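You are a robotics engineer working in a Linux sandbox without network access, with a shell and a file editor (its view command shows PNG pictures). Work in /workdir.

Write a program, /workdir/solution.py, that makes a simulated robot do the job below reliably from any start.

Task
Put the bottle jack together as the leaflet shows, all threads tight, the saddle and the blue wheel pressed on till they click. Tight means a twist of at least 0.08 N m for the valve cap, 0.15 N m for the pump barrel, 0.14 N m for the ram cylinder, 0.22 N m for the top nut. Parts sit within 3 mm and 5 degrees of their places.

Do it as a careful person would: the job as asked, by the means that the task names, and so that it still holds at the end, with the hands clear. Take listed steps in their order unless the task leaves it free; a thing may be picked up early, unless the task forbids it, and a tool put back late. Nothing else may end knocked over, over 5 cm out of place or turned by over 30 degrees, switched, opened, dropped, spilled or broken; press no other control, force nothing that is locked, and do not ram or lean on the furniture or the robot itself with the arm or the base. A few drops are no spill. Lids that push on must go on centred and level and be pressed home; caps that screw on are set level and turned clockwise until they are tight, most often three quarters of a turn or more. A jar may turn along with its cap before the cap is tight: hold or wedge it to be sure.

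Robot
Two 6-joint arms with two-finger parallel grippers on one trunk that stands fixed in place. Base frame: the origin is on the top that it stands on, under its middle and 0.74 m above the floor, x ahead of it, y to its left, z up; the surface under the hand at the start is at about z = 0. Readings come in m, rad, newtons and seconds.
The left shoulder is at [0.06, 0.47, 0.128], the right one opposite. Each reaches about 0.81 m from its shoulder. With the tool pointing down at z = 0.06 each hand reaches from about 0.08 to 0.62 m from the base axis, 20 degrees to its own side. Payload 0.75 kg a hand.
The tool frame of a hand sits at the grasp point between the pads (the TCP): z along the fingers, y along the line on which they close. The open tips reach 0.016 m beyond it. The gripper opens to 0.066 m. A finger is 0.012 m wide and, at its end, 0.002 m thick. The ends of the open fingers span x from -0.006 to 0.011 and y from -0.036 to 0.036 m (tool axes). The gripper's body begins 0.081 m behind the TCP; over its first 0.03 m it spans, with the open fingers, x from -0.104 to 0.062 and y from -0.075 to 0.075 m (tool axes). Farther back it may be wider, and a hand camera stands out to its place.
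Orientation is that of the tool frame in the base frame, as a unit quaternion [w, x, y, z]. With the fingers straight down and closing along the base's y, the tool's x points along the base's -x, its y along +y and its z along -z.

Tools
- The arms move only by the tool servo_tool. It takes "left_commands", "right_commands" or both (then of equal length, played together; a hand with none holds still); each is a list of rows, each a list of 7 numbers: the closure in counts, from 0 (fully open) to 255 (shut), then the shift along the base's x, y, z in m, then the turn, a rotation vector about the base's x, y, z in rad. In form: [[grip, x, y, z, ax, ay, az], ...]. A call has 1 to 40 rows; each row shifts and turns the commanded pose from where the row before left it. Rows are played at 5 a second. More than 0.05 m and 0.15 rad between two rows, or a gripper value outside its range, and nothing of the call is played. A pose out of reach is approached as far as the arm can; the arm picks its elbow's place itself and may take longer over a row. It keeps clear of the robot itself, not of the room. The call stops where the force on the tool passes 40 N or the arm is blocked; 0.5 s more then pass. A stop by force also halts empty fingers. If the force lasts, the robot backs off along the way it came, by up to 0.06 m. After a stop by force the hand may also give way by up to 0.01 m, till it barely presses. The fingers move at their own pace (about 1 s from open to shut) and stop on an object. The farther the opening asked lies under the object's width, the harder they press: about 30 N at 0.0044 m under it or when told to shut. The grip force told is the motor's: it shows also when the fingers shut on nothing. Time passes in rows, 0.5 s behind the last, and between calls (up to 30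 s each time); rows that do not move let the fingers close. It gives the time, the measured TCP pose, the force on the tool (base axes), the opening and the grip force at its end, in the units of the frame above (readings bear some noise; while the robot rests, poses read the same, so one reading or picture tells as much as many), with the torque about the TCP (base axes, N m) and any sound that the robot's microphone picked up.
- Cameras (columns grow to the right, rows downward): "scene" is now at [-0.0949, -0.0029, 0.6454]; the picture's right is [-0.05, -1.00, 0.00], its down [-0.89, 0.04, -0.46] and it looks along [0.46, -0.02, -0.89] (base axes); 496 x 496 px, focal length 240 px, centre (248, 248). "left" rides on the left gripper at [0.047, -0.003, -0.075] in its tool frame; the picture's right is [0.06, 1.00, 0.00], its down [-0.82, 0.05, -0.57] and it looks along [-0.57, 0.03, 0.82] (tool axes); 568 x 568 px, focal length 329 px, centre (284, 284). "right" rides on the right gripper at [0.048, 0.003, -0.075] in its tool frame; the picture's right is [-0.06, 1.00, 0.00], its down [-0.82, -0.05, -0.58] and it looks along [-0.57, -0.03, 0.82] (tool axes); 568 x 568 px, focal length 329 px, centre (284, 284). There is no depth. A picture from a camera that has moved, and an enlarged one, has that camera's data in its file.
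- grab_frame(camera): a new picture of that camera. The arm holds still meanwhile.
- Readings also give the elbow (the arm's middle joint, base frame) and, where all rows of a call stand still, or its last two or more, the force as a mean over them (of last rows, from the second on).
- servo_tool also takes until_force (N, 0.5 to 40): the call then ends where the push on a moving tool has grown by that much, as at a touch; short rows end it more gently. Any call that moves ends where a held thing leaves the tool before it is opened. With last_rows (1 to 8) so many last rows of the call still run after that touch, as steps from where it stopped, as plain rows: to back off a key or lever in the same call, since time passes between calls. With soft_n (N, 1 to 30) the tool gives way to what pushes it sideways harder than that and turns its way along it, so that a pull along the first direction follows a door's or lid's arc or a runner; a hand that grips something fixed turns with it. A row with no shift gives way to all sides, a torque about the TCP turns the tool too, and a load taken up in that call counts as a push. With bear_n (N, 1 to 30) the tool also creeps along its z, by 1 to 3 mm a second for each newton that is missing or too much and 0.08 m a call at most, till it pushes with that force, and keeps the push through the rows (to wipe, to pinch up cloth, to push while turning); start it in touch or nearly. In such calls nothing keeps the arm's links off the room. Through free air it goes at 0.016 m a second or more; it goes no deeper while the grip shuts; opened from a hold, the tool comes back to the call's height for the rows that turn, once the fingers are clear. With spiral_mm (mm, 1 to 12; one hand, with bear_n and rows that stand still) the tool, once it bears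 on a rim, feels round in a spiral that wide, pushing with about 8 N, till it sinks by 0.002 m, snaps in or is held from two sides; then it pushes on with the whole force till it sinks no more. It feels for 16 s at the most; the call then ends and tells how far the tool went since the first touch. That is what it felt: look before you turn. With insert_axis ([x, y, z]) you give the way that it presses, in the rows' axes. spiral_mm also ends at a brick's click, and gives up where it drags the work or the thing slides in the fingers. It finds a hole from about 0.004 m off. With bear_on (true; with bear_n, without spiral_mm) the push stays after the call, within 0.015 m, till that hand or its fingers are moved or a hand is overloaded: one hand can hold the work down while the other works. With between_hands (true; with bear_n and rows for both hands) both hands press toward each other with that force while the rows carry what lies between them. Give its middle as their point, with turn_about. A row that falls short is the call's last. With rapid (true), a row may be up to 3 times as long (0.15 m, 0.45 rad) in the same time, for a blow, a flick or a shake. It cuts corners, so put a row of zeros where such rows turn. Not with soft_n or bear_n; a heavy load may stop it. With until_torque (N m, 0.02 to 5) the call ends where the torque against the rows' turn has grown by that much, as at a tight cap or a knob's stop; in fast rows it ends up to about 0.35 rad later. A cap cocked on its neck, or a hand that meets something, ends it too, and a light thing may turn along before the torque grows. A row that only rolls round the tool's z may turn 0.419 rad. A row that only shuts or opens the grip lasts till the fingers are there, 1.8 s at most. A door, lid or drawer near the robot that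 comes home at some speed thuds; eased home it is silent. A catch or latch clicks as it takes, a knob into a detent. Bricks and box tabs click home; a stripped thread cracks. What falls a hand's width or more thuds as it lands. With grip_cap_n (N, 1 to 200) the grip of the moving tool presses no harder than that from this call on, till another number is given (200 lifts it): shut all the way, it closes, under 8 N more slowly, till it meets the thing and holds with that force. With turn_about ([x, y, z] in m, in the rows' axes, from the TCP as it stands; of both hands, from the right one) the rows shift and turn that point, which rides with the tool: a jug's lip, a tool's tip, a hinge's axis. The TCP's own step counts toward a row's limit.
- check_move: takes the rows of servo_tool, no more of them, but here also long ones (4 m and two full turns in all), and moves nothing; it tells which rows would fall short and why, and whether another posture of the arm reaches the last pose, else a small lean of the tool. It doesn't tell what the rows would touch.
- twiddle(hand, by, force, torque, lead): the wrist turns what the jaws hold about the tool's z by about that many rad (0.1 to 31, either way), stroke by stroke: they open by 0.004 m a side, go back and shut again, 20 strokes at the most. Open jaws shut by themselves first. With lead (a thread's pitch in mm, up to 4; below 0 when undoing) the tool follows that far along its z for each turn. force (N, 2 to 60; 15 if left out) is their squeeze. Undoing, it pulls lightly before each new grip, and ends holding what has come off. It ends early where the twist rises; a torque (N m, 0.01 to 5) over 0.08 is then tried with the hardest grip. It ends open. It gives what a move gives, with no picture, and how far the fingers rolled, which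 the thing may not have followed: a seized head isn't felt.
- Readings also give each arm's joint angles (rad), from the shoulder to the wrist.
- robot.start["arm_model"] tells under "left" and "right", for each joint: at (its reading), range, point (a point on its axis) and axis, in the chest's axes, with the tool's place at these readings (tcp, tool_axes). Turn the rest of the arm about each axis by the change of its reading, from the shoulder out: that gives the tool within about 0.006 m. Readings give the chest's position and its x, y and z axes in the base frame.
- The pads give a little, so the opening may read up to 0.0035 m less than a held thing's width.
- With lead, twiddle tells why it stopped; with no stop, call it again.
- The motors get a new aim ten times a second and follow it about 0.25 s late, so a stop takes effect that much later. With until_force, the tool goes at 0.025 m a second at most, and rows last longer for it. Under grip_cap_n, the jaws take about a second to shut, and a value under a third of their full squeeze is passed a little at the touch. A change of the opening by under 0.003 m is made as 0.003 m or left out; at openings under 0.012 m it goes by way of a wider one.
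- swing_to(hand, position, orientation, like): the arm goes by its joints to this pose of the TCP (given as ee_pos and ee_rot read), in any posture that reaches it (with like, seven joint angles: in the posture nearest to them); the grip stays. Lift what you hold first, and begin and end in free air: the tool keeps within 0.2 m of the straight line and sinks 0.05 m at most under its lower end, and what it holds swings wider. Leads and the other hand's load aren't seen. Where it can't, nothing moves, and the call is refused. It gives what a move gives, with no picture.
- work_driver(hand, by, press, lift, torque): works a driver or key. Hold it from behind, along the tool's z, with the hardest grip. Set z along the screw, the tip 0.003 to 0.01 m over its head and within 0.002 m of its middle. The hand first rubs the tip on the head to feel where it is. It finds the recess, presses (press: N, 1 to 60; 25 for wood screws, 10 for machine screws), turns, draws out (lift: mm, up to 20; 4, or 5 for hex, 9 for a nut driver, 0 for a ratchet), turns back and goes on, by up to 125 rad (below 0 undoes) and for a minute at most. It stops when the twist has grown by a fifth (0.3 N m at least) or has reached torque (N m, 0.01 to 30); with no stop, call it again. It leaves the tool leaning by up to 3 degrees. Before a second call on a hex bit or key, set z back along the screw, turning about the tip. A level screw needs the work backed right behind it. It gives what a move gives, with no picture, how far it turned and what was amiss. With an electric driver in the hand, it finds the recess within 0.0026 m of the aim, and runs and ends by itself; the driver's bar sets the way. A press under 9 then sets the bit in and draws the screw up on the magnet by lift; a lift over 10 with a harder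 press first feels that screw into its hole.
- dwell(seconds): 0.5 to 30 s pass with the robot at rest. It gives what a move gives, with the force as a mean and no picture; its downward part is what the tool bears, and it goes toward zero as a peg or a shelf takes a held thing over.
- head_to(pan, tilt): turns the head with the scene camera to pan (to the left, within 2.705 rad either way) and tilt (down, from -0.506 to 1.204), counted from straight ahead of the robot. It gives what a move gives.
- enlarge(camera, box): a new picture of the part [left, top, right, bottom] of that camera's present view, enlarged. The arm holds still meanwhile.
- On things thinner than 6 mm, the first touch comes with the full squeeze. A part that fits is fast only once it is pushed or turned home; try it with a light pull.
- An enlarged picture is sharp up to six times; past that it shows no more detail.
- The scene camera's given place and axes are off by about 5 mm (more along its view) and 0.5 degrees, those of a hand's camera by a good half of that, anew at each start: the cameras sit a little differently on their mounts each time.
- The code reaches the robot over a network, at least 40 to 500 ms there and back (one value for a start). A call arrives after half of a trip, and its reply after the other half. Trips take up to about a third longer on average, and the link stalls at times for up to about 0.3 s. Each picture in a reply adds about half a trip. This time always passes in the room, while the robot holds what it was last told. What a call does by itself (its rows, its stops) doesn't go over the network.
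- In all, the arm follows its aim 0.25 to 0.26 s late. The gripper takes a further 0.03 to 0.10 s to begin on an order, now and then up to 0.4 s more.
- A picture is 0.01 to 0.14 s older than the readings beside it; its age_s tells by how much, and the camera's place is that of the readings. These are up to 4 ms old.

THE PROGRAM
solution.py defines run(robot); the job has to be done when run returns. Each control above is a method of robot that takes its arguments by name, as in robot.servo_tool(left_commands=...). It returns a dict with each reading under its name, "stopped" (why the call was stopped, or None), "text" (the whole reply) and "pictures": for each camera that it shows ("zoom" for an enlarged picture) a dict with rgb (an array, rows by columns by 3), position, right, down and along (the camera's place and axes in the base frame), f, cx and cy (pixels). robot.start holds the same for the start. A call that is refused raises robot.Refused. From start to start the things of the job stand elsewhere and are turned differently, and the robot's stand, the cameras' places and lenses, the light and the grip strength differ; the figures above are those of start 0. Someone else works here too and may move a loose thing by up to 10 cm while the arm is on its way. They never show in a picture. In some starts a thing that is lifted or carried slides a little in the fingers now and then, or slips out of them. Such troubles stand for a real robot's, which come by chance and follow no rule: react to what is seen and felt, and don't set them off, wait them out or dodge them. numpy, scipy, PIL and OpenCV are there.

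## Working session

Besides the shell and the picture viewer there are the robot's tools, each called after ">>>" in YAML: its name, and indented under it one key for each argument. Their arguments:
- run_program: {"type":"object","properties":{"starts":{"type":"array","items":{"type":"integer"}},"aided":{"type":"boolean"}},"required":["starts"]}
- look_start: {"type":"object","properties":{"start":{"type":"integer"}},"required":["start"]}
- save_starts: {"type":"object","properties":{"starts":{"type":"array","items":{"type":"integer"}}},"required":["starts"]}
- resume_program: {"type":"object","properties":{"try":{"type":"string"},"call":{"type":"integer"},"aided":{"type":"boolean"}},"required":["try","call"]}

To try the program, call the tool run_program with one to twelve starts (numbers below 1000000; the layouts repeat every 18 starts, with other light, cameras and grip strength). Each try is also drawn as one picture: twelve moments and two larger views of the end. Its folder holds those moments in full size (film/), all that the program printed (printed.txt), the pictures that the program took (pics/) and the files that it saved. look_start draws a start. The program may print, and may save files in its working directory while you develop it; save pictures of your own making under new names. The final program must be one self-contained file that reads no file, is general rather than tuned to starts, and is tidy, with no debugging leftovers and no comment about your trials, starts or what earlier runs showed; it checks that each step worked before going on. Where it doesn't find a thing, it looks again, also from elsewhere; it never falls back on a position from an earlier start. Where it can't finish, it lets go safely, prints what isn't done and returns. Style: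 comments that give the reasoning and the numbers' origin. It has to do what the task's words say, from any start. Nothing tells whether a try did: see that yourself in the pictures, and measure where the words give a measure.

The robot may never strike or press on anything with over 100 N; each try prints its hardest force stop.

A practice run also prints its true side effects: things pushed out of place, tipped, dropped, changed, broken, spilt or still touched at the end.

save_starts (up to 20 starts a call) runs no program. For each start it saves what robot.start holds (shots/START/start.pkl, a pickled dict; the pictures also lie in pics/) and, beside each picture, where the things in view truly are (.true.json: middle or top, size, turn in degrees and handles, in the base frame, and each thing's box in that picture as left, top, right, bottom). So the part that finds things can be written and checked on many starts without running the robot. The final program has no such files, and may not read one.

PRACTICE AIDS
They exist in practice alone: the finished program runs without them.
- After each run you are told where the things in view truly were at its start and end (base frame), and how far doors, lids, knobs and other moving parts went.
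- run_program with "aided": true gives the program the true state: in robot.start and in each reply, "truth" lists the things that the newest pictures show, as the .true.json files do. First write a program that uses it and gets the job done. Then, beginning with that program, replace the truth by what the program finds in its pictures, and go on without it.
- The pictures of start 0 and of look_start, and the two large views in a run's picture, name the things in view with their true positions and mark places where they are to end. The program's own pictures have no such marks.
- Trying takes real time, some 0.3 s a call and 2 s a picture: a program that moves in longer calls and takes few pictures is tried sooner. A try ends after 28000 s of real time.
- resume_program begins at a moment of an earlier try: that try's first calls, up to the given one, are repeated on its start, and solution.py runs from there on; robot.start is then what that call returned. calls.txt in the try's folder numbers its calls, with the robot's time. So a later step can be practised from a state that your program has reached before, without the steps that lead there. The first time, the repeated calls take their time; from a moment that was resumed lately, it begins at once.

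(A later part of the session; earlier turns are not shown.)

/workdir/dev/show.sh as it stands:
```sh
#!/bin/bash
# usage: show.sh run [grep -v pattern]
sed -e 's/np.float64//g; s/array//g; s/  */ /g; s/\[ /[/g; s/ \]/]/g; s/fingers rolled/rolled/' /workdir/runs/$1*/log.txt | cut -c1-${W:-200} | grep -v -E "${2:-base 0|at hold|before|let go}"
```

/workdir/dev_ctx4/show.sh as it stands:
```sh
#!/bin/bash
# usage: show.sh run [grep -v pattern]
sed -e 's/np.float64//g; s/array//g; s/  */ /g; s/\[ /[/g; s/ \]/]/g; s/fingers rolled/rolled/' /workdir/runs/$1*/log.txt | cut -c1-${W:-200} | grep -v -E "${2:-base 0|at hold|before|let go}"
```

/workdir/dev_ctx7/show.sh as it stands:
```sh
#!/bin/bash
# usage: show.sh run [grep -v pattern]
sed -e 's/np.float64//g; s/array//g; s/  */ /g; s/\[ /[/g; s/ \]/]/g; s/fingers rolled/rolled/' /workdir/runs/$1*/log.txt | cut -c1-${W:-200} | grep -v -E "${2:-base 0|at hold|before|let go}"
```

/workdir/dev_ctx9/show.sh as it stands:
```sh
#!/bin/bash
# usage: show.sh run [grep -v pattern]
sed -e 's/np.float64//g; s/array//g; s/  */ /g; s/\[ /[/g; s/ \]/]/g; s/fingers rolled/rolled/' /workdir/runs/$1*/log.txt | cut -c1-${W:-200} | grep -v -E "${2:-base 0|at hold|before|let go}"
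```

```bash
cd /workdir/dev; sed -n 1,345p m9*.py
```

```text
# ---------------------------------------------------------------- handling things

SPRINGINESS = 0.87 * MM   # how far the aim lies beyond a touch for each newton
TIPS = np.array([3, 0, 16.6]) * MM   # the middle between the fingertips, in the tool's axes


class Hands(Bench):
    """Taking things up, setting them down and sliding the base."""

    def lookout(self, arm, thing, tool):
        """Joint angles from which to look at a thing before it is taken: on the way in, unless the
        view from there is too flat or too close to tell where it lies."""
        room, poses = self.room(arm), [drawn_back(tool, 0.07)]
        for far, lean in itertools.product((0.19, 0.25), (0, 0.3, -0.3, 0.6, -0.6)):
            rot = turn(tool[:3, 1] * lean) @ swing(tool[:3, 2], -Z) @ tool[:3, :3]
            poses.append(pose(thing.centre - rot @ carry(arm.mount, [0, -0.2 * far, far]), rot))
        for T in poses:
            camera, q = T @ arm.mount, arm.joints(T)
            seen = carry(inv(camera) @ thing.T, skin_of(thing.kind))
            if (unit(thing.centre - camera[:3, 3])[2] < -0.7 and np.mean(np.abs(seen[:, :2] / seen[:, 2:]).max(axis=1) < 0.8) > 0.9
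                    and (T is poses[0] or leeway(q) > 0 and room.clearance(q, OPEN) > 0.015)):
                return q
        return arm.joints(poses[0])

    def refind(self, arm, thing, tool):
        """Correct a loose thing's pose from a picture by the hand that is to take it."""
        solids = SHAPE[thing.kind]
        self.travel(arm, self.lookout(arm, thing, tool))
        for again in (False, True):
            pic = self.go_and_look(arm, thing.centre, 0.22) if again else arm.look()
            if pic is None:
                break
            others = seen_by(pic, self.bodies(without=[thing])) + arm.in_view()
            reach = 0.025 * pic.f / np.linalg.norm(thing.centre - pic.T[:3, 3])
            score, T = settle(pic, solids, thing.T, reach, others)
            # From afar, the ends of these are hard to tell apart.
            if thing.kind in ("barrel", "lever", "ram") and abs(T[2, 2]) < 0.5:
                other_way = settle(pic, solids, spun(solids, T, HALF), 6, others)
                log("other way", other_way[0])
                if other_way[0] > score + 0.02:
                    score, T = other_way
            log("refind", thing.kind, score, (T - thing.T)[:3, 3] * 1e3, turn_of(T @ inv(thing.T))[2] / DEG, pic=pic, kind=thing.kind, T=T, width=arm.width, mount=arm.mount)
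            if score > 0.62:
                thing.T = T
                return
        self.loose.remove(thing)
        raise Trouble("the %s is not where it was" % thing.kind)

    def check_load(self, arm, pic):
        """Correct the load's pose in the fingers, and tell whether it has swivelled between
        them. It is taken to have moved only where that fits the picture clearly better."""
        thing, held = arm.load
        prior, pads, fingers = inv(arm.mount) @ held, inv(held) @ pose(PAD), arm.in_view(load=False)
        solids = SHAPE[thing.kind]

        def fitted(start, doubt, reaches):
            T = start
            for reach in reaches:
                T, share, _ = fit(pic, solids, T, doubt, fingers, reach, start, pads)
            return share, T

        first = fitted(prior, [0.7 * MM, 0.4 * MM, 0.7 * MM, 0.3 * DEG, 0.5 * DEG, 0.3 * DEG], (6, 4))
        # The flutes on the wheel's rim would pass for its edges at a swivel.
        play, swivels = (DEG, ()) if thing.kind == "wheel" else (6 * DEG, np.r_[-40:0:8, 8:41:8] * DEG)
        starts = [prior]
        if first[0] < 0.6:
            starts += [shifted(prior, -pic.T[2, :3] * by) for by in (0.005, 0.01)]
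            starts += [prior @ pads @ pose(rot=Y * swivel) @ inv(pads) for swivel in swivels]
        second = max((fitted(start, [3 * MM, 0.7 * MM, 3 * MM, DEG, play, DEG], (20, 10, 4) if start is prior else (10, 4))
                      for start in starts), key=lambda trial: trial[0])
        seen = arm.mount @ (second if second[0] > first[0] + 0.08 else first)[1]
        log("load", thing.kind, arm.width * 1e3, *[(round(s, 2), step_between(pose(PAD), arm.mount @ T @ pads) * ([1e3] * 3 + [1 / DEG] * 3)) for s, T in (first, second)], pic=pic, kind=thing.kind, held=held, seen=seen, mount=arm.mount, width=arm.width)
        arm.load = thing, seen
        station, lean, aside = arm.hold
        swivel = wrap(np.arctan2(seen[0, 2], -seen[2, 2]) - lean)
        if abs(swivel) > 5 * DEG:
            arm.hold = station, lean + swivel, aside
        return abs(swivel) > 5 * DEG

    def check_base(self, arm, pic, earlier=None):
        """Correct the base's place. Gives its pose as seen from here, which takes in what the arm's own is still
        off by. From close up there may be too little of it to see; what was seen just before then holds."""
        others = seen_by(pic, self.bodies(without=[self.base])) + arm.in_view()
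        T = prior = inv(pic.T) @ self.base.T
        if len(Outline(pic, self.base.solids, T, others).points) < 60:
            log("base out of view")
            return self.base.T
        for reach in (12, 5):
            T, share, _ = fit(pic, self.base.solids, T, [4 * MM, 4 * MM, 1.5 * MM, 0.3 * DEG, 0.3 * DEG, 2 * DEG], others, reach, prior)
        seen = pic.T @ T
        log("base", share, step_between(self.base.T, seen) * ([1e3] * 3 + [1 / DEG] * 3), pic=pic, Tc=T, mount=arm.mount, width=arm.width, n=len(self.to_fit))
        if share < 0.35:
            if earlier is None:
                raise Trouble("the base is not where it was")
            return earlier
        self.base.T = upright(seen)
        return seen

    def close_on(self, arm, tool, kind, without=()):
        """Go in to a hold, with the fingers as far open as there is room for, and close them."""
        width, room = HOLDS[kind][0] * MM, self.room(arm, without)
        way = [arm.joints(drawn_back(tool, by)) for by in (0, 0.015)]
        arm.open_to(width + next((more for more in (0.018, 0.013) if all(
            room.clearance(q, min(OPEN, width + more), enough=MM, table=False) >= MM for q in way)), 0.008))
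        if arm.off(drawn_back(tool, 0.07), TIPS) > 0.022:
            self.travel(arm, arm.joints(drawn_back(tool, 0.07)))
        arm.line_to(drawn_back(tool, 0.025))
        arm.settle_at(drawn_back(tool, 0.025), 2.5 * MM)
        arm.settle_at(tool, 0.8 * MM)
        arm.settle_at(tool, 1.5 * MM)
        log("at hold", step_between(tool, arm.T) * 1e3)
        if kind in RINGS and arm.hold[0] == FLUSH:
            self.bear(arm, -Z, 2)
        arm.grip(0)
        log("gripped", arm.width * 1e3, step_between(tool, arm.T) * 1e3)

    def pick(self, thing, move):
        """Take a thing up, unless it turns out to lie so differently that the move has to be planned anew."""
        arm, width = move.arm, HOLDS[thing.kind][0] * MM
        thing.T, arm.hold = move.start.T, move.hold
        self.park(self.other(arm))
        arm.open_to(width + 0.018)
        self.refind(arm, thing, move.take)
        hold = inv(move.start.T) @ move.take
        site = Site({arm: self.room(arm, [thing])}, thing.kind, thing.T)
        strain, way = site.strain(arm, thing.T @ hold)
        if strain == np.inf or site.squeeze(arm, way) == np.inf or np.linalg.norm(turn_of(inv(move.start.T) @ thing.T)) > 0.5:
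            return False
        self.close_on(arm, thing.T @ hold, thing.kind, [thing])
        self.loose.remove(thing)
        if abs(arm.width - width) > min(3.5 * MM, 0.7 * width):
            raise Trouble("the fingers did not close on the %s" % thing.kind)
        held = inv(arm.T) @ thing.T
        # The fingers have brought it into the middle between them.
        arm.load = thing, shifted(held, -Y * carry(held, carry(hold, PAD))[1])
        self.ease(arm)
        # The first millimetres go slowly and straight, off the washer's peg and clear of the neighbours.
        start = arm.T
        for height in (0.006, 0.013):
            arm.step_to(shifted(start, Z * height))
        # Under a load the arm trails its aim by centimetres.
        arm.settle_at(shifted(start, Z * 0.04), 6 * MM)
        return True

    def aim(self, arm, S, tool):
        """The tool's pose that puts its load at S, turned about the load's axis so as to be like tool."""
        thing, held = arm.load
        spin = yaw_of(inv(S) @ tool @ held)
        if thing.kind == "lever":
            spin = np.round(spin / HALF) * HALF
        return S @ pose(rot=Z * spin) @ inv(held)

    def bear(self, arm, way, force, seconds=1.0, **options):
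        arm.push = -way[2] * force
        return arm.play([STILL] * round(seconds * 5), bear_n=force, insert_axis=[float(v) for v in way], **options)

    def circle(self, arm, radius):
        """Go once round a small circle with a light push down. The hand trails its aim by some 1.5 mm."""
        angles = np.linspace(0, 1.25 * FULL, 16)
        marks = np.zeros((len(angles) + 2, 6))
        marks[1:-1, :2] = radius * np.c_[np.cos(angles), np.sin(angles)]
        return arm.play(np.diff(marks, axis=0), bear_n=2, insert_axis=[0, 0, -1])

    def press(self, arm, tool, force, done=lambda: False):
        """Press straight down over a pose of the tool, up to a force. Bearing down strays by a millimetre
        for each 4 N, so it goes in steps that take that out. Gives how far over that pose the hand gets."""
        wound = np.zeros(6)
        for _ in range(24):
            if done() or arm.force[2] > force:
                break
            wound += arm.step_to(shifted(tool, Z * ((arm.T - tool)[2, 3] - 0.003)))
            log("press", (arm.T - tool)[:3, 3] * 1e3, arm.force)
        arm.play([STILL] * 4)
        height = (arm.T - tool)[2, 3]
        arm.shift_aim(-wound)
        return height

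    def ease(self, arm):
        """Take the downward push off, so that the hand doesn't lurch when it opens. What the
        reading has beyond the push that was asked for is the joints' friction."""
        push, arm.push = min(arm.force[2], arm.push + 1), 0
        if push > 2:
            arm.play([np.r_[Z * push * SPRINGINESS, 0, 0, 0]])

    def let_go(self, arm):
        self.ease(arm)
        if arm.closure == 255:
            arm.grip(opening(arm.width))
        arm.load = None
        log("let go", arm.T[:3, 3] * 1e3, arm.force)
        self.draw_back(arm)

    def draw_back(self, arm):
        # The first millimetres go in steps, as the hand strays sideways when it sets off.
        start, room = arm.T, self.room(arm)
        for by in (0.005, 0.012):
            arm.step_to(drawn_back(start, by))
        ends = [q for q in (arm.joints(drawn_back(start, by)) for by in (0.045, 0.065, 0.085)) if leeway(q) > -0.05]
        if ends:
            arm.line_to(tool_at(arm.shoulder, next((q for q in ends if room.clearance(q, arm.width) > 0.012), ends[-1])))

    def put(self, arm, S, tool):
        """Set the load down on the table."""
        thing, _ = arm.load
        self.travel(arm, arm.joints(shifted(self.aim(arm, S, tool), Z * 0.04)))
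        self.check_load(arm, arm.look())
        tool = self.aim(arm, S, tool)
        arm.line_to(shifted(tool, Z * 0.012), speed=0.012)
        arm.settle_at(shifted(tool, Z * 0.003), 1.5 * MM)
        reply = self.bear(arm, -Z, 2, 1.4)
        log("put", state(arm, tool, Z, reply))
        thing.T = shifted(S, ((arm.T @ arm.load[1])[:3, 3] - S[:3, 3]) * [1, 1, 0])
        self.loose.append(thing)
        self.let_go(arm)

    def set_down(self, arm):
        """Set the load down wherever that is easiest. A ring goes back on its rack if it can; on the
        table the fingertips stand out beyond it, and it falls that little."""
        (thing, _), rooms = arm.load, {arm: self.room(arm)}
        racked = [Site(rooms, thing.kind, thing.T)] if thing.kind in RINGS and thing.T[2, 3] > 0.01 else []
        lift = (FLUSH - arm.hold[0] + 6 * abs(np.sin(arm.hold[1]))) * MM if thing.kind in RINGS else 0
        for sites, fall in ((racked, 0), (stages(rooms, thing.kind, [arm.T[:3, 3]], lift), lift)):
            cost, tool, site = min(((*site.best(arm, arm.hold), site) for site in sites),
                                   key=lambda offer: offer[0], default=(np.inf, None, None))
            if cost < np.inf:
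                self.put(arm, site.T, tool)
                thing.T = shifted(thing.T, -Z * fall)
                return
        raise Trouble("there is no place to set the %s down" % thing.kind)

    def set_aside(self, thing, places):
        """Take one step toward getting a thing clear of the base at these places."""
        thing = blocker(self, thing, None) or thing
        move = move_aside(self, thing, places)
        log("aside", thing.kind, move.cost, move.arm.side, move.goal.T[:3, 3] * 1e3)
        if self.pick(thing, move):
            self.put(move.arm, move.goal.T, move.leave)

    def slide_base(self, slide):
        """Pull the base along by its post. The aim is always a centimetre ahead, so it runs on till the base follows."""
        arm = slide.arm
        self.park(self.other(arm))
        arm.open_to(0.05)
        self.travel(arm, arm.joints(drawn_back(self.base.T @ slide.hold, 0.07)))
        start = upright(self.check_base(arm, arm.look()))
        self.close_on(arm, start @ slide.hold, "base")
        if abs(arm.width - HOLDS["base"][0] * MM) > 6 * MM and abs(arm.width - 0.023) > 3.5 * MM:
            raise Trouble("the fingers did not close on the base's post")
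        hold, scale = inv(start) @ arm.T, np.array([1, 1, 0, 0, 0, 0.1])
        whole = row_between(start, slide.goal) * scale
        length, wound = np.linalg.norm(whole), np.zeros(6)
        # Pulling up by some 9 N takes that much off the table's friction.
        arm.play([np.r_[Z * 0.008, 0, 0, 0]])
        for _ in range(2):
            for _ in range(10 + int(length / 0.003)):
                self.base.T = upright(arm.T @ inv(hold))
                done = row_between(start, self.base.T) * scale @ whole / length
                if done > length - 0.002:
                    break
                wound += arm.step_to(between(start, slide.goal, min(1, (max(done, 0) + 0.01) / length)) @ hold)
                log("drag", done * 1e3, step_between(slide.goal, arm.T @ inv(hold)) * ([1e3] * 3 + [1 / DEG] * 3), arm.force, arm.width * 1e3)
            # The post twists in the fingers by some degrees, which has to be made up for.
            pic = arm.look()
            share, seen, _ = self.base_in(pic, arm)
            log("dragged", share, step_between(slide.goal, pic.T @ seen) * ([1e3] * 3 + [1 / DEG] * 3))
            if share > 0.45:
                self.base.T = upright(pic.T @ seen)
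                hold = inv(self.base.T) @ arm.T
        arm.shift_aim(-wound)
        arm.play([np.r_[-Z * 0.008, 0, 0, 0]])
        self.let_go(arm)
        self.measure_base()

    def place_base(self):
        """See to it that the base stands where the arms reach all of it and the handle has room."""
        for _ in range(3):
            slide = None if suits(self, self.base.T, 1.7) else best_slide(self)
            if slide is None:
                return
            log("slide", slide.arm.side, slide.cost, (slide.goal - self.base.T)[:2, 3], wrap(yaw_of(slide.goal) - yaw_of(self.base.T)) / DEG, [t.kind for t in slide.in_the_way(self)])
            for _ in range(12):
                for thing in slide.in_the_way(self)[:1]:
                    self.set_aside(thing, slide.places)
            if slide.in_the_way(self):
                raise Trouble("the base's way can't be cleared")
            self.slide_base(slide)


# ---------------------------------------------------------------- the job

PATIENCE = 7200   # seconds after which no step is tried anew; the job takes about a third of that


class Job(Hands):

    def fetch(self, seat):
        """Take a part for that seat, by way of the table if need be. Gives the arm, and its tool's pose at the seat."""
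        for arm in self.arms.values():
            if arm.load:
                site = seat_site({arm: Room(arm, self.bodies())}, seat, self.base)
                cost, tool = site.best(arm, arm.hold) if arm.load[0].kind == seat.kind else (np.inf, None)
                if cost < np.inf:
                    return arm, tool
                self.set_down(arm)
        for _ in range(12):
            things = [thing for thing in self.loose if thing.kind == seat.kind]
            if not things:
                raise Trouble("the %s is not to be seen" % seat.kind)
            thing = min(things, key=lambda thing: np.linalg.norm(thing.centre - self.base.centre))
            other = blocker(self, thing, seat)
            if other:
                self.set_aside(other, [self.base.T])
                continue
            move = first_move(self, thing, seat)
            log("plan", seat.kind, move.cost, move.arm.side, "tilts", [round(np.arccos(np.clip(-T[2, 2], -1, 1)) / DEG) for T in (move.take, move.leave)], "to", move.goal.T[:3, 3] * 1e3, "cam", (inv(self.base.T) @ move.leave)[:2, 0], "hold", move.hold)
            if self.pick(thing, move):
                if move.goal.seat:
                    return move.arm, move.leave
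                self.put(move.arm, move.goal.T, move.leave)
        raise Trouble("the %s can't be taken" % seat.kind)

    def bring(self, arm, seat, tool):
        """Bring the load to just before its seat. Gives the tool's pose with it seated."""
        out = self.base.T[:3, :3] @ seat.way
        self.park(self.other(arm))
        self.travel(arm, arm.joints(shifted(self.aim(arm, self.base.T @ seat.entry, tool), out * (seat.clear + 0.024))))
        base = None
        for back in (seat.clear + 0.012, seat.depth + 0.002):
            pic = arm.look()
            swivelled = self.check_load(arm, pic)
            base = self.check_base(arm, pic, base)
            tool = self.aim(arm, base @ seat.entry, tool)
            if swivelled and not seat_site({arm: self.room(arm)}, seat, self.base).admits(arm, tool):
                raise Trouble("the %s has swivelled in the fingers" % seat.kind)
            self.advance(arm, tool, out, back)
        for _ in range(4):
            left, aside = self.miss(arm, tool, out)
            if aside > 0.5 * MM:
                arm.step_to(shifted(tool, out * max(left - 0.5 * MM, seat.depth + 0.7 * MM)))
                log("trim", state(arm, tool, out))
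        return tool

    @staticmethod
```

```bash
cd /workdir/dev; sed -n 346,760p m9*.py
```

```text
    def miss(arm, tool, out):
        """How far the load's leading end is from where it is with the tool at that pose: along the way in, and across it."""
        end = arm.load[1][:3, 3]
        off = carry(arm.T, end) - carry(tool, end)
        return off @ out, np.linalg.norm(np.cross(off, out))

    def advance(self, arm, tool, out, back, tries=2):
        """Go in till the tool is that far back from a pose. Steps that all go the same way leave the joints' friction
        as it is, so each takes out what the last one strayed by. It ends where the hand doesn't follow."""
        left, stuck = self.miss(arm, tool, out)[0], 0
        for _ in range(40):
            if left < back + MM or stuck == tries:
                break
            was = left
            arm.step_to(shifted(tool, out * max(back, left - np.clip(0.4 * (left - back), 0.003, 0.014))))
            left = self.miss(arm, tool, out)[0]
            stuck = stuck + 1 if left > was - 0.7 * MM else 0
            log("advance", state(arm, tool, out))

    def push_in(self, arm, seat, tool):
        """Push the load in lightly. Where it catches on a rim, feel round for the way in. Gives how far it is short of its seat."""
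        out = self.base.T[:3, :3] @ seat.way

        def left():
            return self.miss(arm, tool, out)[0]

        # Under the spiral's 8 N a washer or a spring would swivel out of the fingers.
        frail = seat.kind in ("washer", "spring")
        self.advance(arm, tool, out, seat.depth - 0.003, tries=1 if frail else 2)
        for radius in (0, 1.7, 2.5, 3.3, 4) if frail else (0, 3, 4):
            if radius and frail:
                reply = self.circle(arm, radius * MM)
                log("circle", state(arm, tool, out, reply))
            elif radius:
                reply = self.bear(arm, -out, 8, spiral_mm=radius)
                log("spiral", state(arm, tool, out, reply))
            was = np.inf
            for _ in range(12):
                if left() > was - 0.5 * MM:
                    break
                was = left()
                # A push strays sideways, so a long bore is followed in steps once the part is in it.
                if seat.short + 0.02 < was < seat.depth - 0.008:
                    self.advance(arm, tool, out, seat.short + 0.01)
                reply = self.bear(arm, -out, 2 if frail else 4, 1 + np.clip(left() - seat.short, 0, 0.016) / 0.016)
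                log("bear", state(arm, tool, out, reply))
            # Fingers that have taken a valve low meet the port first; let go, it drops the rest.
            if left() < seat.short + (7 if seat.kind == "valve" else 2.5) * MM:
                return left()
        raise Trouble("the %s does not go in" % seat.kind)

    def push_lever_home(self, arm, seat, tool):
        """Slide the lever along the fork's floor up to its back wall, which brings the holes in line."""
        out = self.base.T[:3, 0]
        home = shifted(tool, -out * np.linalg.norm(seat.entry - seat.T) + Z * self.miss(arm, tool, Z)[0])
        self.ease(arm)
        self.advance(arm, home, out, 0)
        for _ in range(2):
            reply = self.bear(arm, -out, 3)
            log("home", state(arm, home, out, reply))

    def lower_seal(self, arm, seat, tool):
        """There is no room for a finger between a seal and its spigot, so it has to drop the last bit."""
        leaned = seat_site({arm: self.room(arm)}, seat, self.base).leaned(arm, tool) if seat.high_seal else None
        if leaned is None:
            log("no lean")
            return arm.step_to(shifted(tool, Z * seat.short))
        arm.line_to(shifted(leaned, Z * (seat.short + 0.002)), speed=0.01)
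        self.advance(arm, leaned, Z, 0.0095)
        log("leaned", state(arm, leaned, Z))
        return arm.step_to(shifted(leaned, Z * 0.0085))

    def withdraw(self, arm, seat):
        """Get a hand clear of whatever it was at, with its load if it has one."""
        if arm.load:
            out = self.base.T[:3, :3] @ seat.way
            off = (arm.T @ arm.load[1] - self.base.T @ seat.entry)[:3, 3]
            start, far = arm.T, seat.clear + 0.02 - off @ out
            if np.linalg.norm(np.cross(off, out)) > 0.015 or far < 0:
                out, far = Z, max(0, 0.05 - carry(arm.T @ arm.load[1], skin_of(arm.load[0].kind))[:, 2].min())
            self.ease(arm)
            for by in np.arange(0.005, far + 0.01, 0.012):
                arm.step_to(shifted(start, out * by))
        elif self.room(arm).clearance(arm.q, arm.width) < 0.012 or arm.T[2, 3] < 0.15:
            self.let_go(arm)

    def insert(self, seat):
        """Fetch the part and put it on its seat. Gives the arm, which still holds it, and its tool's pose."""
        for last in (False, False, True):
            arm, tool = self.fetch(seat)
            tool, thing = self.bring(arm, seat, tool), arm.load[0]
            self.clicks = arm.clicks
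            if seat.kind == "seal":
                self.lower_seal(arm, seat, tool)
                return arm, tool
            short = self.push_in(arm, seat, tool)
            # The cylinder's ends look alike, but only one has a thread. The other sinks to the floor of the ring.
            if seat.kind != "cylinder" or short > 0.4 * seat.short or not thing.either_way or last:
                return arm, tool
            self.withdraw(arm, seat)
            self.set_down(arm)
            thing.T, thing.either_way = thing.T @ overturned(EITHER_WAY["cylinder"]), False

    def free_roll(self, arm, tool, width):
        """How far the open hand can roll back and forth from that pose, within its range and without touching."""
        room, q, roll = self.room(arm), arm.joints(tool), np.eye(6)[5]

        def free(angle):
            return leeway(q + roll * angle) > 0 and room.clearance(q + roll * angle, width, enough=0.005, tips=False) > 2 * MM

        return [max([0, *itertools.takewhile(free, sign * np.arange(0.04, HALF, 0.04))], key=abs) for sign in (-1, 1)]

    def screw(self, arm, seat, tool):
        """Turn the part till it is tight, in strokes as long as there is room for."""
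        kind, (torque, pitch) = seat.kind, SCREWED[seat.kind]
        size, (station, *_) = HOLDS[kind]
        width = min(OPEN, (size + (18 if kind == "nut" else 12)) * MM)
        thread = FULL * seat.short / (pitch * MM)

        def rolled(T, angle, down=0.0):
            return T @ pose(PAD + Z * down, Z * angle) @ pose(-PAD)

        # Each stroke starts with the pads squarely on the part's axis.
        square = self.base.T @ seat.T @ hold_on(station, 0, 0, 0)
        square = rolled(square, yaw_of(inv(square) @ tool))
        low, high = self.free_roll(arm, square, width)
        low, high = min(low, -stroke(kind) / 2), max(high, stroke(kind) / 2)
        low = max(low, min(-HALF / 2, high - HALF) - 0.6 * (kind == "nut"))
        flats = FULL / 6 if kind == "nut" else 0.01   # the fingers must come back onto the nut's flats
        log("strokes", low, high)
        self.ease(arm)
        arm.load, turned, stops, firm = None, 0, 0, 0
        for _ in range(int(2.5 * thread / min(high - low, HALF)) + 8):
            back = low + (turned - low) % flats
            start = rolled(square, back, min(0, turned / thread - 1) * seat.short)
            arm.grip(width)
            arm.follow([np.r_[arm.q[:5], arm.joints(start)[5]]], speed=0.08, rapid=True)
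            arm.settle_at(start, 1.2 * MM, PAD, tries=4)
            arm.grip(0)
            if abs(arm.width - size * MM) > (8 if kind == "nut" else 3.5) * MM:
                raise Trouble("the fingers did not close on the %s" % kind)
            # A stop takes a quarter of a second, so the end of the thread is neared slowly.
            by, brisk = min(high - back, HALF), 0.9 * thread - turned
            by, speed = (min(by, brisk), 0.035) if brisk > 0.3 and not stops else (by, 0.01)
            before, roll, twist = arm.T, arm.q[5], arm.twist
            reply = arm.follow([arm.joints(rolled(before, angle, angle / thread * seat.short + MM))
                                for angle in np.linspace(0, by, 12)[1:]], speed, until_torque=1.5 * torque)
            gain = arm.q[5] - roll
            turned += gain
            if gain > 0.3:
                square = shifted(square, self.off_axis(before, arm.T, square))
            log("stroke", turned, "twist", twist, arm.twist, "off", step_between(start, before)[:3] * 1e3, (carry(arm.T, PAD) - carry(before, PAD)) * 1e3, "sq", (carry(square, PAD) - carry(self.base.T, seat.T[:3, 3]))[:2] * 1e3, arm.force, arm.width * 1e3, (reply["stopped"] or "")[:20], reply["text"].count("heard"))
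            # One stop might be a rub. The thread is at its end when a fresh grip gets no farther than
            # the pads and joints give; thrice, if it should be longer than it has been so far.
            stops = stops + 1 if reply["stopped"] else 0
            firm = firm + 1 if stops and gain < 0.45 else 0
            if stops >= 2 and firm >= (1 if turned > 0.75 * thread else 3):
                return arm.grip(width)
            if turned > 2 * thread:
                break
        raise Trouble("the %s does not get tight" % kind)

    @staticmethod
    def off_axis(before, after, square):
        """By how much to shift the hand for its next stroke. The last one went round the part's true axis, which
        moves if the base does, and ended with that axis between the pads. Along them, it may lie on their middle 2.5 mm."""
        R, (a, b, aimed) = (after @ inv(before))[:2, :2], (carry(T, PAD)[:2] for T in (before, after, square))
        along = before[:2, 0] @ (np.linalg.solve(np.eye(2) - R, b - R @ a) - aimed)
        shifts = 0.7 * (along - np.clip(along, -1.5 * MM, MM)), 0.8 * after[:2, 1] @ (b - aimed)
        return np.r_[np.c_[before[:2, 0], after[:2, 1]] @ np.clip(shifts, -2 * MM, 2 * MM), 0]

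    def reach_over(self, seat, station, width, leans=(0,)):
        """Bring an empty hand over a part that is on its seat. Gives the arm, and its tool's pose for that place on the part."""
        site = seat_site(rooms_of(self, self.bodies()), Seat(seat.kind, seat.T[:3, 3] / MM, 20), self.base)
        site.width = width
        cost, tool, arm = min(((*site.best(arm, (station, lean * DEG, 0)), arm) for arm in self.arms.values() for lean in leans),
                              key=lambda offer: offer[0] + 0.3 * np.linalg.norm(offer[2].T[:3, 3] - site.T[:3, 3]))
        if cost == np.inf:
            raise Trouble("no hand can get at the %s" % seat.kind)
        log("reach over", seat.kind, cost, arm.side, (inv(self.base.T) @ tool)[:2, 0])
        hold = inv(self.base.T) @ tool
        self.park(self.other(arm))
        self.travel(arm, arm.joints(drawn_back(tool, 0.045)))
        arm.grip(opening(width))
        return arm, self.check_base(arm, arm.look()) @ hold

    def centre_seal(self, arm, tool, off):
        """Close the fingers round a seal that lies off its spigot by that much, as nearly along that as there is room
        for. tool has its tips on the seal's seat. On the tank, they reach under that for a side that hangs down."""
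        room, tips = self.room(arm), carry(tool, TIPS)
        low, aside = Z * (0.002 if tips[2] < 0.05 else -0.006), 0.5 * off
        tools = [pose(tips + low, Z * roll) @ pose(-tips) @ tool for roll in np.arange(-90, 91, 15) * DEG]
        ways = [(T, arm.joints(shifted(T, aside))) for T in tools if np.linalg.norm(off) > 2.2 * MM]
        tool = max((T for T, q in ways if leeway(q) > 0 and room.clearance(q, OPEN, enough=MM) > 0.5 * MM),
                   key=lambda T: abs(T[:3, 1] @ off), default=shifted(tool, low))
        arm.follow([np.r_[arm.q[:5], arm.joints(tool)[5]]])
        for height in (0.018, 0):
            arm.settle_at(shifted(tool, aside + Z * height), 1.5 * MM)
        arm.settle_at(tool, 0.8 * MM)
        arm.grip(0.053)
        log("centred", off * 1e3, tool[:2, 1], (arm.T - tool)[:3, 3] * 1e3, arm.width * 1e3, arm.force)
        arm.grip(0.062)
        arm.step_to(shifted(tool, Z * 0.022 - low))
        return shifted(tool, -low)

    def tamp_seal(self, arm, tool, shift):
        """Press the seal down with both tips on its wall, that many mm to one side of its
        middle if there is room. Gives how high over its seat they end, and leaves them over it."""
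        room, width = self.room(arm), 2 * WALL * MM - MM
        for shift in shift * np.array([1, 0.8, 0.6, 0]):
            at, width = nudged(tool, [shift * MM, 0, 0, 0, 0, 0]), (2 * np.sqrt(WALL ** 2 - shift ** 2) - 1) * MM
            if room.clearance(arm.joints(shifted(at, Z * 0.004)), width, enough=MM, tips=False) > 0:
                break
        arm.grip(width)
        arm.settle_at(shifted(at, Z * 0.019), 0.6 * MM)
        height = self.press(arm, at, 24)
        log("pressed", shift, height * 1e3)
        for by in (0.01, 0.022):
            arm.step_to(shifted(at, Z * by))
        return height

    def press_seal(self, arm, seat):
        """Centre the seal on its spigot and press it down, till it is seen there and the tips end its thickness of 4 mm
        over its seat. One that has jammed askew is rocked free. Gives how it lies, or None if it is not home."""
        lie, height = self.look_at(seat, arm, 0.44), 0
        for _ in range(4):
            if lie is None:
                break
            arm, tool = self.reach_over(seat, 10, 0.056)
            tool = shifted(tool, carry(self.base.T, seat.T[:3, 3]) - carry(tool, TIPS))
            tool = self.centre_seal(arm, tool, self.base.T[:3, :2] @ lie[:2, 3])
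            for shift in (17, -17, 0) if height > 6.5 * MM else (0,):
                height = self.tamp_seal(arm, tool, shift)
            self.draw_back(arm)
            lie = self.look_at(seat, arm, 0.4)
            if lie is not None and 2.5 * MM < height < 6.5 * MM and np.linalg.norm(lie[:2, 3]) < 2.2 * MM:
                return lie
        return None

    def click(self, arm, seat):
        """Press the part on till it clicks, which takes up to 25 N: in the fingers, and where they slide on it, with their tips."""
        for force in (12, 19) if arm and arm.load else ():
            if arm.clicks == self.clicks:
                reply = self.bear(arm, -Z, force, 2.4)
                log("press", force, state2(arm, arm.T, Z, reply))
        if arm and arm.clicks > self.clicks:
            return arm
        if arm:
            self.let_go(arm)
        top = 2 * middle(SHAPE[seat.kind])[2]
        arm, tool = self.reach_over(seat, top / MM + 7, 0.006, (0, 15, -15, 30, -30))
        tool = shifted(tool, carry(self.base.T @ seat.T, Z * top) - carry(tool, TIPS))
        arm.grip(0.006)
        arm.settle_at(shifted(tool, Z * (seat.short + 0.004)))
        clicks = arm.clicks
        self.press(arm, tool, 28, lambda: arm.clicks > clicks)
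        return arm

    def how_it_lies(self, arm, seat, pic):
        """How well a picture shows the part at its seat, and its pose in the seat's axes. A seal
        may also lie level on top of its spigot, be jammed on it, or hang down on one side."""
        base = inv(pic.T) @ self.check_base(arm, pic)
        others, home, trials = [(self.base.solids, base)] + arm.in_view(), base @ seat.T, []
        amiss = [pose(Z * 0.01)] + [pose(rot=Z * side) @ pose((off * MM, 0, 3.5 * MM), Y * tilt * DEG)
                                    for off, tilt in ((2, 8), (5.5, 14)) for side in np.arange(0, FULL, FULL / 6)]
        for start, play in [(np.eye(4), 0.6)] + [(T, 1.5) for T in amiss if seat.kind == "seal"]:
            T = prior = home @ start
            for reach in (8, 4):
                T, share, _ = fit(pic, SHAPE[seat.kind], T, [play * MM, play * MM, 2.5 * MM, 2 * play * DEG, 2 * play * DEG, 20 * DEG],
                                  others, reach, prior)
            trials.append((share, inv(home) @ T))
        best = max(trials, key=lambda trial: trial[0])
        log("seated", seat.kind, trials[0][0], best[0], best[1][:3, 3] * 1e3, np.arccos(min(1, best[1][2, 2])) / DEG, pic=pic, Tc=home @ best[1], base=base, kind=seat.kind, n=len(self.to_fit), mount=arm.mount, width=arm.width)
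        return max(trials, key=lambda trial: trial[0])

    def look_at(self, seat, arm, enough):
        """The part's pose in its seat's axes, or None if no view shows that share of its outline there. The
        hand that has just left it looks first; where that leaves doubt, the nearer hand looks from two sides."""
        place, views = carry(self.base.T @ seat.T, middle(SHAPE[seat.kind])), []
        for along in [None] * bool(arm) + [unit(self.base.T[:3, :3] @ [0, side, -1.5]) for side in (1, -1)]:
            if along is not None:
                arm = self.nearer_arm(place)
            pic = arm.look() if along is None else self.go_and_look(arm, place, 0.16, along)
            with contextlib.suppress(Trouble):
                views += [self.how_it_lies(arm, seat, pic)] if pic else []
            if views and views[-1][0] > 0.45:
                break
        if not views:
            raise Trouble("the base is not where it was")
        share, lie = max(views, key=lambda view: view[0])
        return lie if share > enough else None

    def fit_part(self, seat):
        arm = None
        if not self.placed:
            arm, tool = self.insert(seat)
            self.placed = True
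        if seat.kind in SCREWED:
            if arm is None:
                arm, tool = self.reach_over(seat, HOLDS[seat.kind][1][0], HOLDS[seat.kind][0] * MM)
            self.screw(arm, seat, tool)
        elif seat.kind in CLICKED:
            arm = self.click(arm, seat)
        elif seat.kind == "tank" and arm:
            self.bear(arm, -Z, 12, 2)   # firmly onto its seal
        elif seat.kind == "lever" and arm:
            self.push_lever_home(arm, seat, tool)
        if arm:
            self.let_go(arm)
        # What has just been felt to go in needs less of a proof than what is found there after a trouble.
        if (self.press_seal(arm, seat) if seat.kind == "seal" else self.look_at(seat, arm, 0.3)) is None:
            self.placed = False
            raise Trouble("the %s is not on its seat" % seat.kind)
        self.base.fitted = self.base.fitted + seat.solids
        self.to_fit.pop(0)
        self.placed = False

    def recover(self, seat, regrip):
        """After a trouble: get clear, and find out where everything is."""
        for arm in self.arms.values():
            if not self.parked(arm):
                self.last_seen = arm.T[:3, 3]
                self.placed &= not arm.load
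                self.withdraw(arm, seat)
        self.refresh()
        for arm in self.arms.values():
            if heavy(arm) or arm.load and regrip:
                self.set_down(arm)
        self.measure_base()
        if self.placed or seat.kind in self.missing():
            self.placed = self.look_at(seat, None, 0.3 if self.placed else 0.42) is not None
        self.search(any_rest=True)

    def work(self):
        """Go through the steps. A step that goes wrong is tried again from what is then seen."""
        failures, settled = 0, False
        while self.to_fit:
            seat = self.to_fit[0]
            try:
                if failures:
                    self.recover(seat, regrip=failures % 2 == 0)
                if not settled and not any(arm.load for arm in self.arms.values()):
                    self.place_base()
                    settled = True
                    save(self, "placed")  # DEV
                self.fit_part(seat)
                failures = 0
                save(self, str(len(STEPS) - len(self.to_fit) - 1))  # DEV
            except Trouble as trouble:
                print("Trouble with the %s: %s." % (seat.kind, trouble))
                log("TROUBLE", trouble)
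                failures, settled = failures + 1, False
                save(self, "trouble%d" % Spy.calls)  # DEV
                if failures > 5 or max(arm.clock for arm in self.arms.values()) > PATIENCE:
                    raise

    def leave(self):
        """End with empty hands that are clear of everything. A load for which
        there is no good place is lowered till it touches, and let go there."""
        for arm in self.arms.values():
            with contextlib.suppress(Trouble):
                if self.to_fit and not self.parked(arm):
                    self.withdraw(arm, self.to_fit[0])
                if arm.load:
                    self.set_down(arm)
            with contextlib.suppress(Trouble):
                if arm.load:
                    self.park(arm)
                    for _ in range(4):
                        self.bear(arm, -Z, 3, 6)
                    self.let_go(arm)
                self.park(arm)


def run(robot):
    robot = Spy(robot)  # DEV
    job = Job(robot)
    try:
        job = begin(job)  # DEV
        job.survey() if job.base.T is None else None  # DEV
        job.work()
        print("The jack is put together.")
    except (Trouble, robot.Refused) as trouble:
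        print("Stopped, as %s. Not fitted: %s." % (trouble, ", ".join(seat.kind for seat in job.to_fit)))
    if job.base.T is not None:
        job.leave()
```

```bash
cd /workdir/dev; for s in 73 75 76 77 79 80 83 84 85 86 87 88; do echo "== $s"; grep -E "TROUBLE" /workdir/runs/044_start$s/log.txt | cut -c1-110; done; cat v.py; sed -n 1,60p lib.py
```

```text
== 73
[421] TROUBLE the washer does not go in
[441] TROUBLE the washer has swivelled in the fingers
[533] TROUBLE the barrel slipped out of the fingers
[1296] TROUBLE the ram slipped out of the fingers
[1992] TROUBLE the base is not where it was
== 75
[243] TROUBLE the fingers did not close on the cap
[1137] TROUBLE the ram does not go in
[1505] TROUBLE the seal is not on its seat
[1719] TROUBLE the seal is not on its seat
[1944] TROUBLE the seal is not on its seat
[2007] TROUBLE the left arm was stopped in row 1 (left hand): the held thing left the tool; the commanded pose
== 76
[334] TROUBLE the fingers did not close on the cap
[490] TROUBLE the washer does not go in
[509] TROUBLE the washer has swivelled in the fingers
[998] TROUBLE the left arm was stopped in row 2 (left hand): the held thing left the tool; the commanded pose 
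[1722] TROUBLE the plunger does not go in
[1763] TROUBLE the plunger does not go in
== 77
[112] TROUBLE the valve has swivelled in the fingers
[130] TROUBLE the valve slipped out of the fingers
[146] TROUBLE there is no way to bring the valve to its place
[158] TROUBLE there is no way to bring the valve to its place
[170] TROUBLE there is no way to bring the valve to its place
[182] TROUBLE there is no way to bring the valve to its place
== 79
[1732] TROUBLE the pin slipped out of the fingers
[1744] TROUBLE there is no way to bring the pin to its place
[1756] TROUBLE there is no way to bring the pin to its place
[1768] TROUBLE there is no way to bring the pin to its place
[1780] TROUBLE there is no way to bring the pin to its place
[1792] TROUBLE there is no way to bring the pin to its place
== 80
[137] TROUBLE the fingers did not close on the cap
[834] TROUBLE the cylinder slipped out of the fingers
[1315] TROUBLE the seal is not on its seat
[1492] TROUBLE the seal is not on its seat
[1676] TROUBLE the seal is not on its seat
[1861] TROUBLE the seal is not on its seat
[2044] TROUBLE the seal is not on its seat
[2227] TROUBLE the seal is not on its seat
== 83
[429] TROUBLE the fingers did not close on the barrel
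[1454] TROUBLE the seal is not on its seat
[1658] TROUBLE the seal is not on its seat
[1888] TROUBLE the seal is not on its seat
[2117] TROUBLE the seal is not on its seat
[2348] TROUBLE the seal is not on its seat
[2593] TROUBLE the seal is not on its seat
== 84
[487] TROUBLE the base is not where it was
[1373] TROUBLE the left arm was stopped in row 2 (left hand): the force on the tool passed its limit at 75 N (
[1584] TROUBLE the seal is not on its seat
[1801] TROUBLE the seal is not on its seat
[2046] TROUBLE the seal is not on its seat
[2287] TROUBLE the seal is not on its seat
[2515] TROUBLE the seal is not on its seat
== 85
[179] TROUBLE the valve has swivelled in the fingers
[351] TROUBLE the fingers did not close on the cap
[406] TROUBLE the cap does not go in
[574] TROUBLE the washer does not go in
[594] TROUBLE the washer has swivelled in the fingers
[712] TROUBLE the fingers did not close on the barrel
[752] TROUBLE the fingers did not close on the barrel
[792] TROUBLE the fingers did not close on the barrel
[832] TROUBLE the fingers did not close on the barrel
[872] TROUBLE the fingers did not close on the barrel
[912] TROUBLE the fingers did not close on the barrel
== 86
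[1477] TROUBLE the fingers did not close on the saddle
[1493] TROUBLE there is no way to bring the saddle to its place
[1505] TROUBLE there is no way to bring the saddle to its place
[1517] TROUBLE there is no way to bring the saddle to its place
[1529] TROUBLE there is no way to bring the saddle to its place
[1541] TROUBLE there is no way to bring the saddle to its place
== 87
[511] TROUBLE the washer does not go in
[551] TROUBLE the washer does not go in
[1043] TROUBLE the left arm was stopped in row 2 (left hand): the held thing left the tool; the commanded pose
[1892] TROUBLE the plunger does not go in
== 88
[862] TROUBLE the fingers did not close on the cylinder
[894] TROUBLE the cylinder slipped out of the fingers
[1241] TROUBLE the tank does not go in
[1283] TROUBLE the tank is not where it was
[1308] TROUBLE the tank slipped out of the fingers
[1399] TROUBLE the tank does not go in
[1499] TROUBLE the base is not where it was
[1769] TROUBLE the seal is not on its seat
[1992] TROUBLE the seal is not on its seat
[2217] TROUBLE the seal is not on its seat
[2441] TROUBLE the seal is not on its seat
[2666] TROUBLE the seal is not on its seat
[2890] TROUBLE the seal is not on its seat
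"""usage: v.py run call[,call...] [size]  -> /tmp/a.png with overlays"""
from lib import *
def fitted(n): return SHAPE['base']+[s for e in STEPS[:len(STEPS)-n] for s in e.solids]
def draw(e,over=True):
    pic=e['pic']; w=e['text'].split()[0]; B=[]
    if w=='refind': B=[(SHAPE[e['kind']],inv(pic.T)@e['T'])]
    if w=='load': B=[(SHAPE[e['kind']],inv(e['mount'])@e['seen'])]
    if w=='base': B=[(fitted(e['n']),e['Tc'])]
    if w=='seated': B=[(SHAPE[e['kind']],e['Tc']),(fitted(e['n']),e['base'])]
    if w=='stock': B=[(SHAPE[k],inv(pic.T)@T) for k,T,_ in e['things']]
    oth=[(finger_solids(round(e['width']/MM)),inv(e['mount']))] if 'mount' in e else []
    return overlay(pic,B if over else [],others=oth)
if __name__=='__main__':
    E=entries(sys.argv[1]); size=int(sys.argv[3]) if len(sys.argv)>3 else 400; ims=[]; lab=[]
    for c in sys.argv[2].split(','):
        raw=c.endswith('r'); c=c.rstrip('r'); w=c.lstrip('0123456789'); n=int(c[:len(c)-len(w)])
        e=[e for e in E if e['call']==n and 'pic' in e and e['text'].startswith(w)][-1]
        ims.append(cv2.resize(draw(e,not raw),(size,size),interpolation=cv2.INTER_AREA)); lab.append('%d %s'%(n,e['text'][:26]))
    sheet(ims,min(len(ims),max(1,1300//size)),labels=lab)
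import glob,os,pickle,sys,time
from PIL import Image, ImageDraw
_d=os.path.dirname(os.path.abspath(__file__))
def source(): return ''.join(open(f).read() for f in sorted(glob.glob(_d+'/m[0-9]*.py')))
for _f in sorted(glob.glob(_d+'/m[0-9]*.py')): exec(compile(open(_f).read(),_f,'exec'))
np.set_printoptions(precision=2,suppress=True,linewidth=170)
def overlay(pic,bodies,scale=1,cols=((0,255,0),(0,255,255),(255,0,255),(255,255,0)),gain=1.4,others=()):
    im=np.clip(pic.rgb*gain,0,255).astype(np.uint8)
    im=cv2.resize(im,None,fx=scale,fy=scale,interpolation=cv2.INTER_CUBIC)
    for i,(s,T) in enumerate(bodies):
        o=Outline(pic,s,T,[b for j,b in enumerate(bodies) if j!=i]+list(others))
        for p in pic.pixels(carry(T,o.points)):
            q=np.rint((p+.5)*scale-.5).astype(int); im[max(q[1],0):q[1]+1+(scale>=2),max(q[0],0):q[0]+1+(scale>=2)]=cols[i%len(cols)]
    return im
def sheet(ims,n,fn='/tmp/a.png',labels=None):
    h=max(i.shape[0] for i in ims); w=max(i.shape[1] for i in ims)
    W=Image.new('RGB',(w*n,h*((len(ims)+n-1)//n)))
    for k,i in enumerate(ims):
        im=Image.fromarray(np.ascontiguousarray(i))
        if labels: ImageDraw.Draw(im).text((3,3),str(labels[k]),fill=(255,255,255))
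        W.paste(im,(w*(k%n),h*(k//n)))
    W.save(fn)
exec(open(_d+'/devhead.py').read())
def log(*a,**k):
    if os.environ.get("V"): print(*a)
def unpack(d):
    T=d['T']; p=Picture(dict(rgb=d['rgb'],f=d['f'],cx=d['centre'][0]+.5,cy=d['centre'][1]+.5,right=T[:3,0],down=T[:3,1],along=T[:3,2],position=T[:3,3])); p.read=d['read']; return p
def entries(run):
    f=open(glob.glob(f'{_d}/../runs/{run}*/log.pkl')[0],'rb'); out=[]
    while True:
        try: e=pickle.load(f)
        except EOFError: return out
        out.append({k:(unpack(v) if isinstance(v,dict) and 'rgb' in v else v) for k,v in e.items()})
def calls(run,a=0,b=10**9):
    f=open(glob.glob(f'{_d}/../runs/{run}*/calls.pkl')[0],'rb'); out=[]
    while True:
        try: c=pickle.load(f)
        except EOFError: return out
        if c[0]>b: return out
        if c[0]>=a: out.append(c)
def rot_of(r,side):
    w,*x=r[side+'_ee_rot']; return Rotation.from_quat([*x,w]).as_matrix()
```

```bash
cd /workdir/dev; W=170 ./show.sh 044_start77 "base 0|before|let go|view |cost |drag |advance|unsuited" | head -80
```

```text
[11] base found [(0.95), (0.68)]
[11] stock []
[55] slide left 0.171 [0.02 0.07] 0.000 []
[55] travel left False 0.500 78
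[69] at hold [0.21 0.22 0.15 -0.73 2.62 4.56]
[70] gripped 23.800 [0.45 -0.14 0.04 0.27 5.32 4.63]
[83] dragged 0.554 [-4.32 1.64 0.43 1.16 0.19 0.35]
[86] dragged 0.545 [-3.12 -2.3 0.52 1.21 0.11 0.31]
[95] saved placed wall 439 cpu 74 clock 196
[95] plan valve 0.135 left tilts [0, 0] to [217.35 -13.17 18.] cam [0.87 -0.5] hold (22.5, 0.0, 0)
[98] refind valve 0.862 [-1.48 1.23 0.] -0.000
[105] at hold [-0.54 -0.39 0.27 -3.17 -2.46 -10.51]
[106] gripped 10.500 [-0.48 -0.94 0.13 -1.98 -0.82 -5.94]
[112] load valve 10.500 ((0.4), ([-0.33, 0.08, -0.16, -0.01, -0.01, 0.])) ((0.71), ([0.11, 0.99, -0.5 , -0.36, -30.93, -0.11]))
[112] TROUBLE the valve has swivelled in the fingers
[112] saved trouble112 wall 473 cpu 76 clock 231
[122] refresh True []
[122] stock []
[128] load valve 10.500 ((0.79), ([-0.4 , 0.1 , -0.25, -0.01, -0.05, -0.])) ((0.79), ([-0.34, 0.12, -0.38, -0.06, -0.18, -0.03]))
[130] TROUBLE the valve slipped out of the fingers
[130] saved trouble130 wall 505 cpu 78 clock 256
[143] refresh True []
[143] stock []
[146] saved placed wall 535 cpu 91 clock 276
[146] TROUBLE there is no way to bring the valve to its place
[146] saved trouble146 wall 560 cpu 110 clock 276
[155] refresh True []
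[155] stock []
[158] saved placed wall 601 cpu 122 clock 319
[158] TROUBLE there is no way to bring the valve to its place
[158] saved trouble158 wall 622 cpu 141 clock 319
[167] refresh True []
[167] stock []
[170] saved placed wall 665 cpu 154 clock 360
[170] TROUBLE there is no way to bring the valve to its place
[170] saved trouble170 wall 685 cpu 172 clock 360
[179] refresh True []
[179] stock []
[182] saved placed wall 726 cpu 184 clock 402
[182] TROUBLE there is no way to bring the valve to its place
[182] saved trouble182 wall 744 cpu 202 clock 402
```

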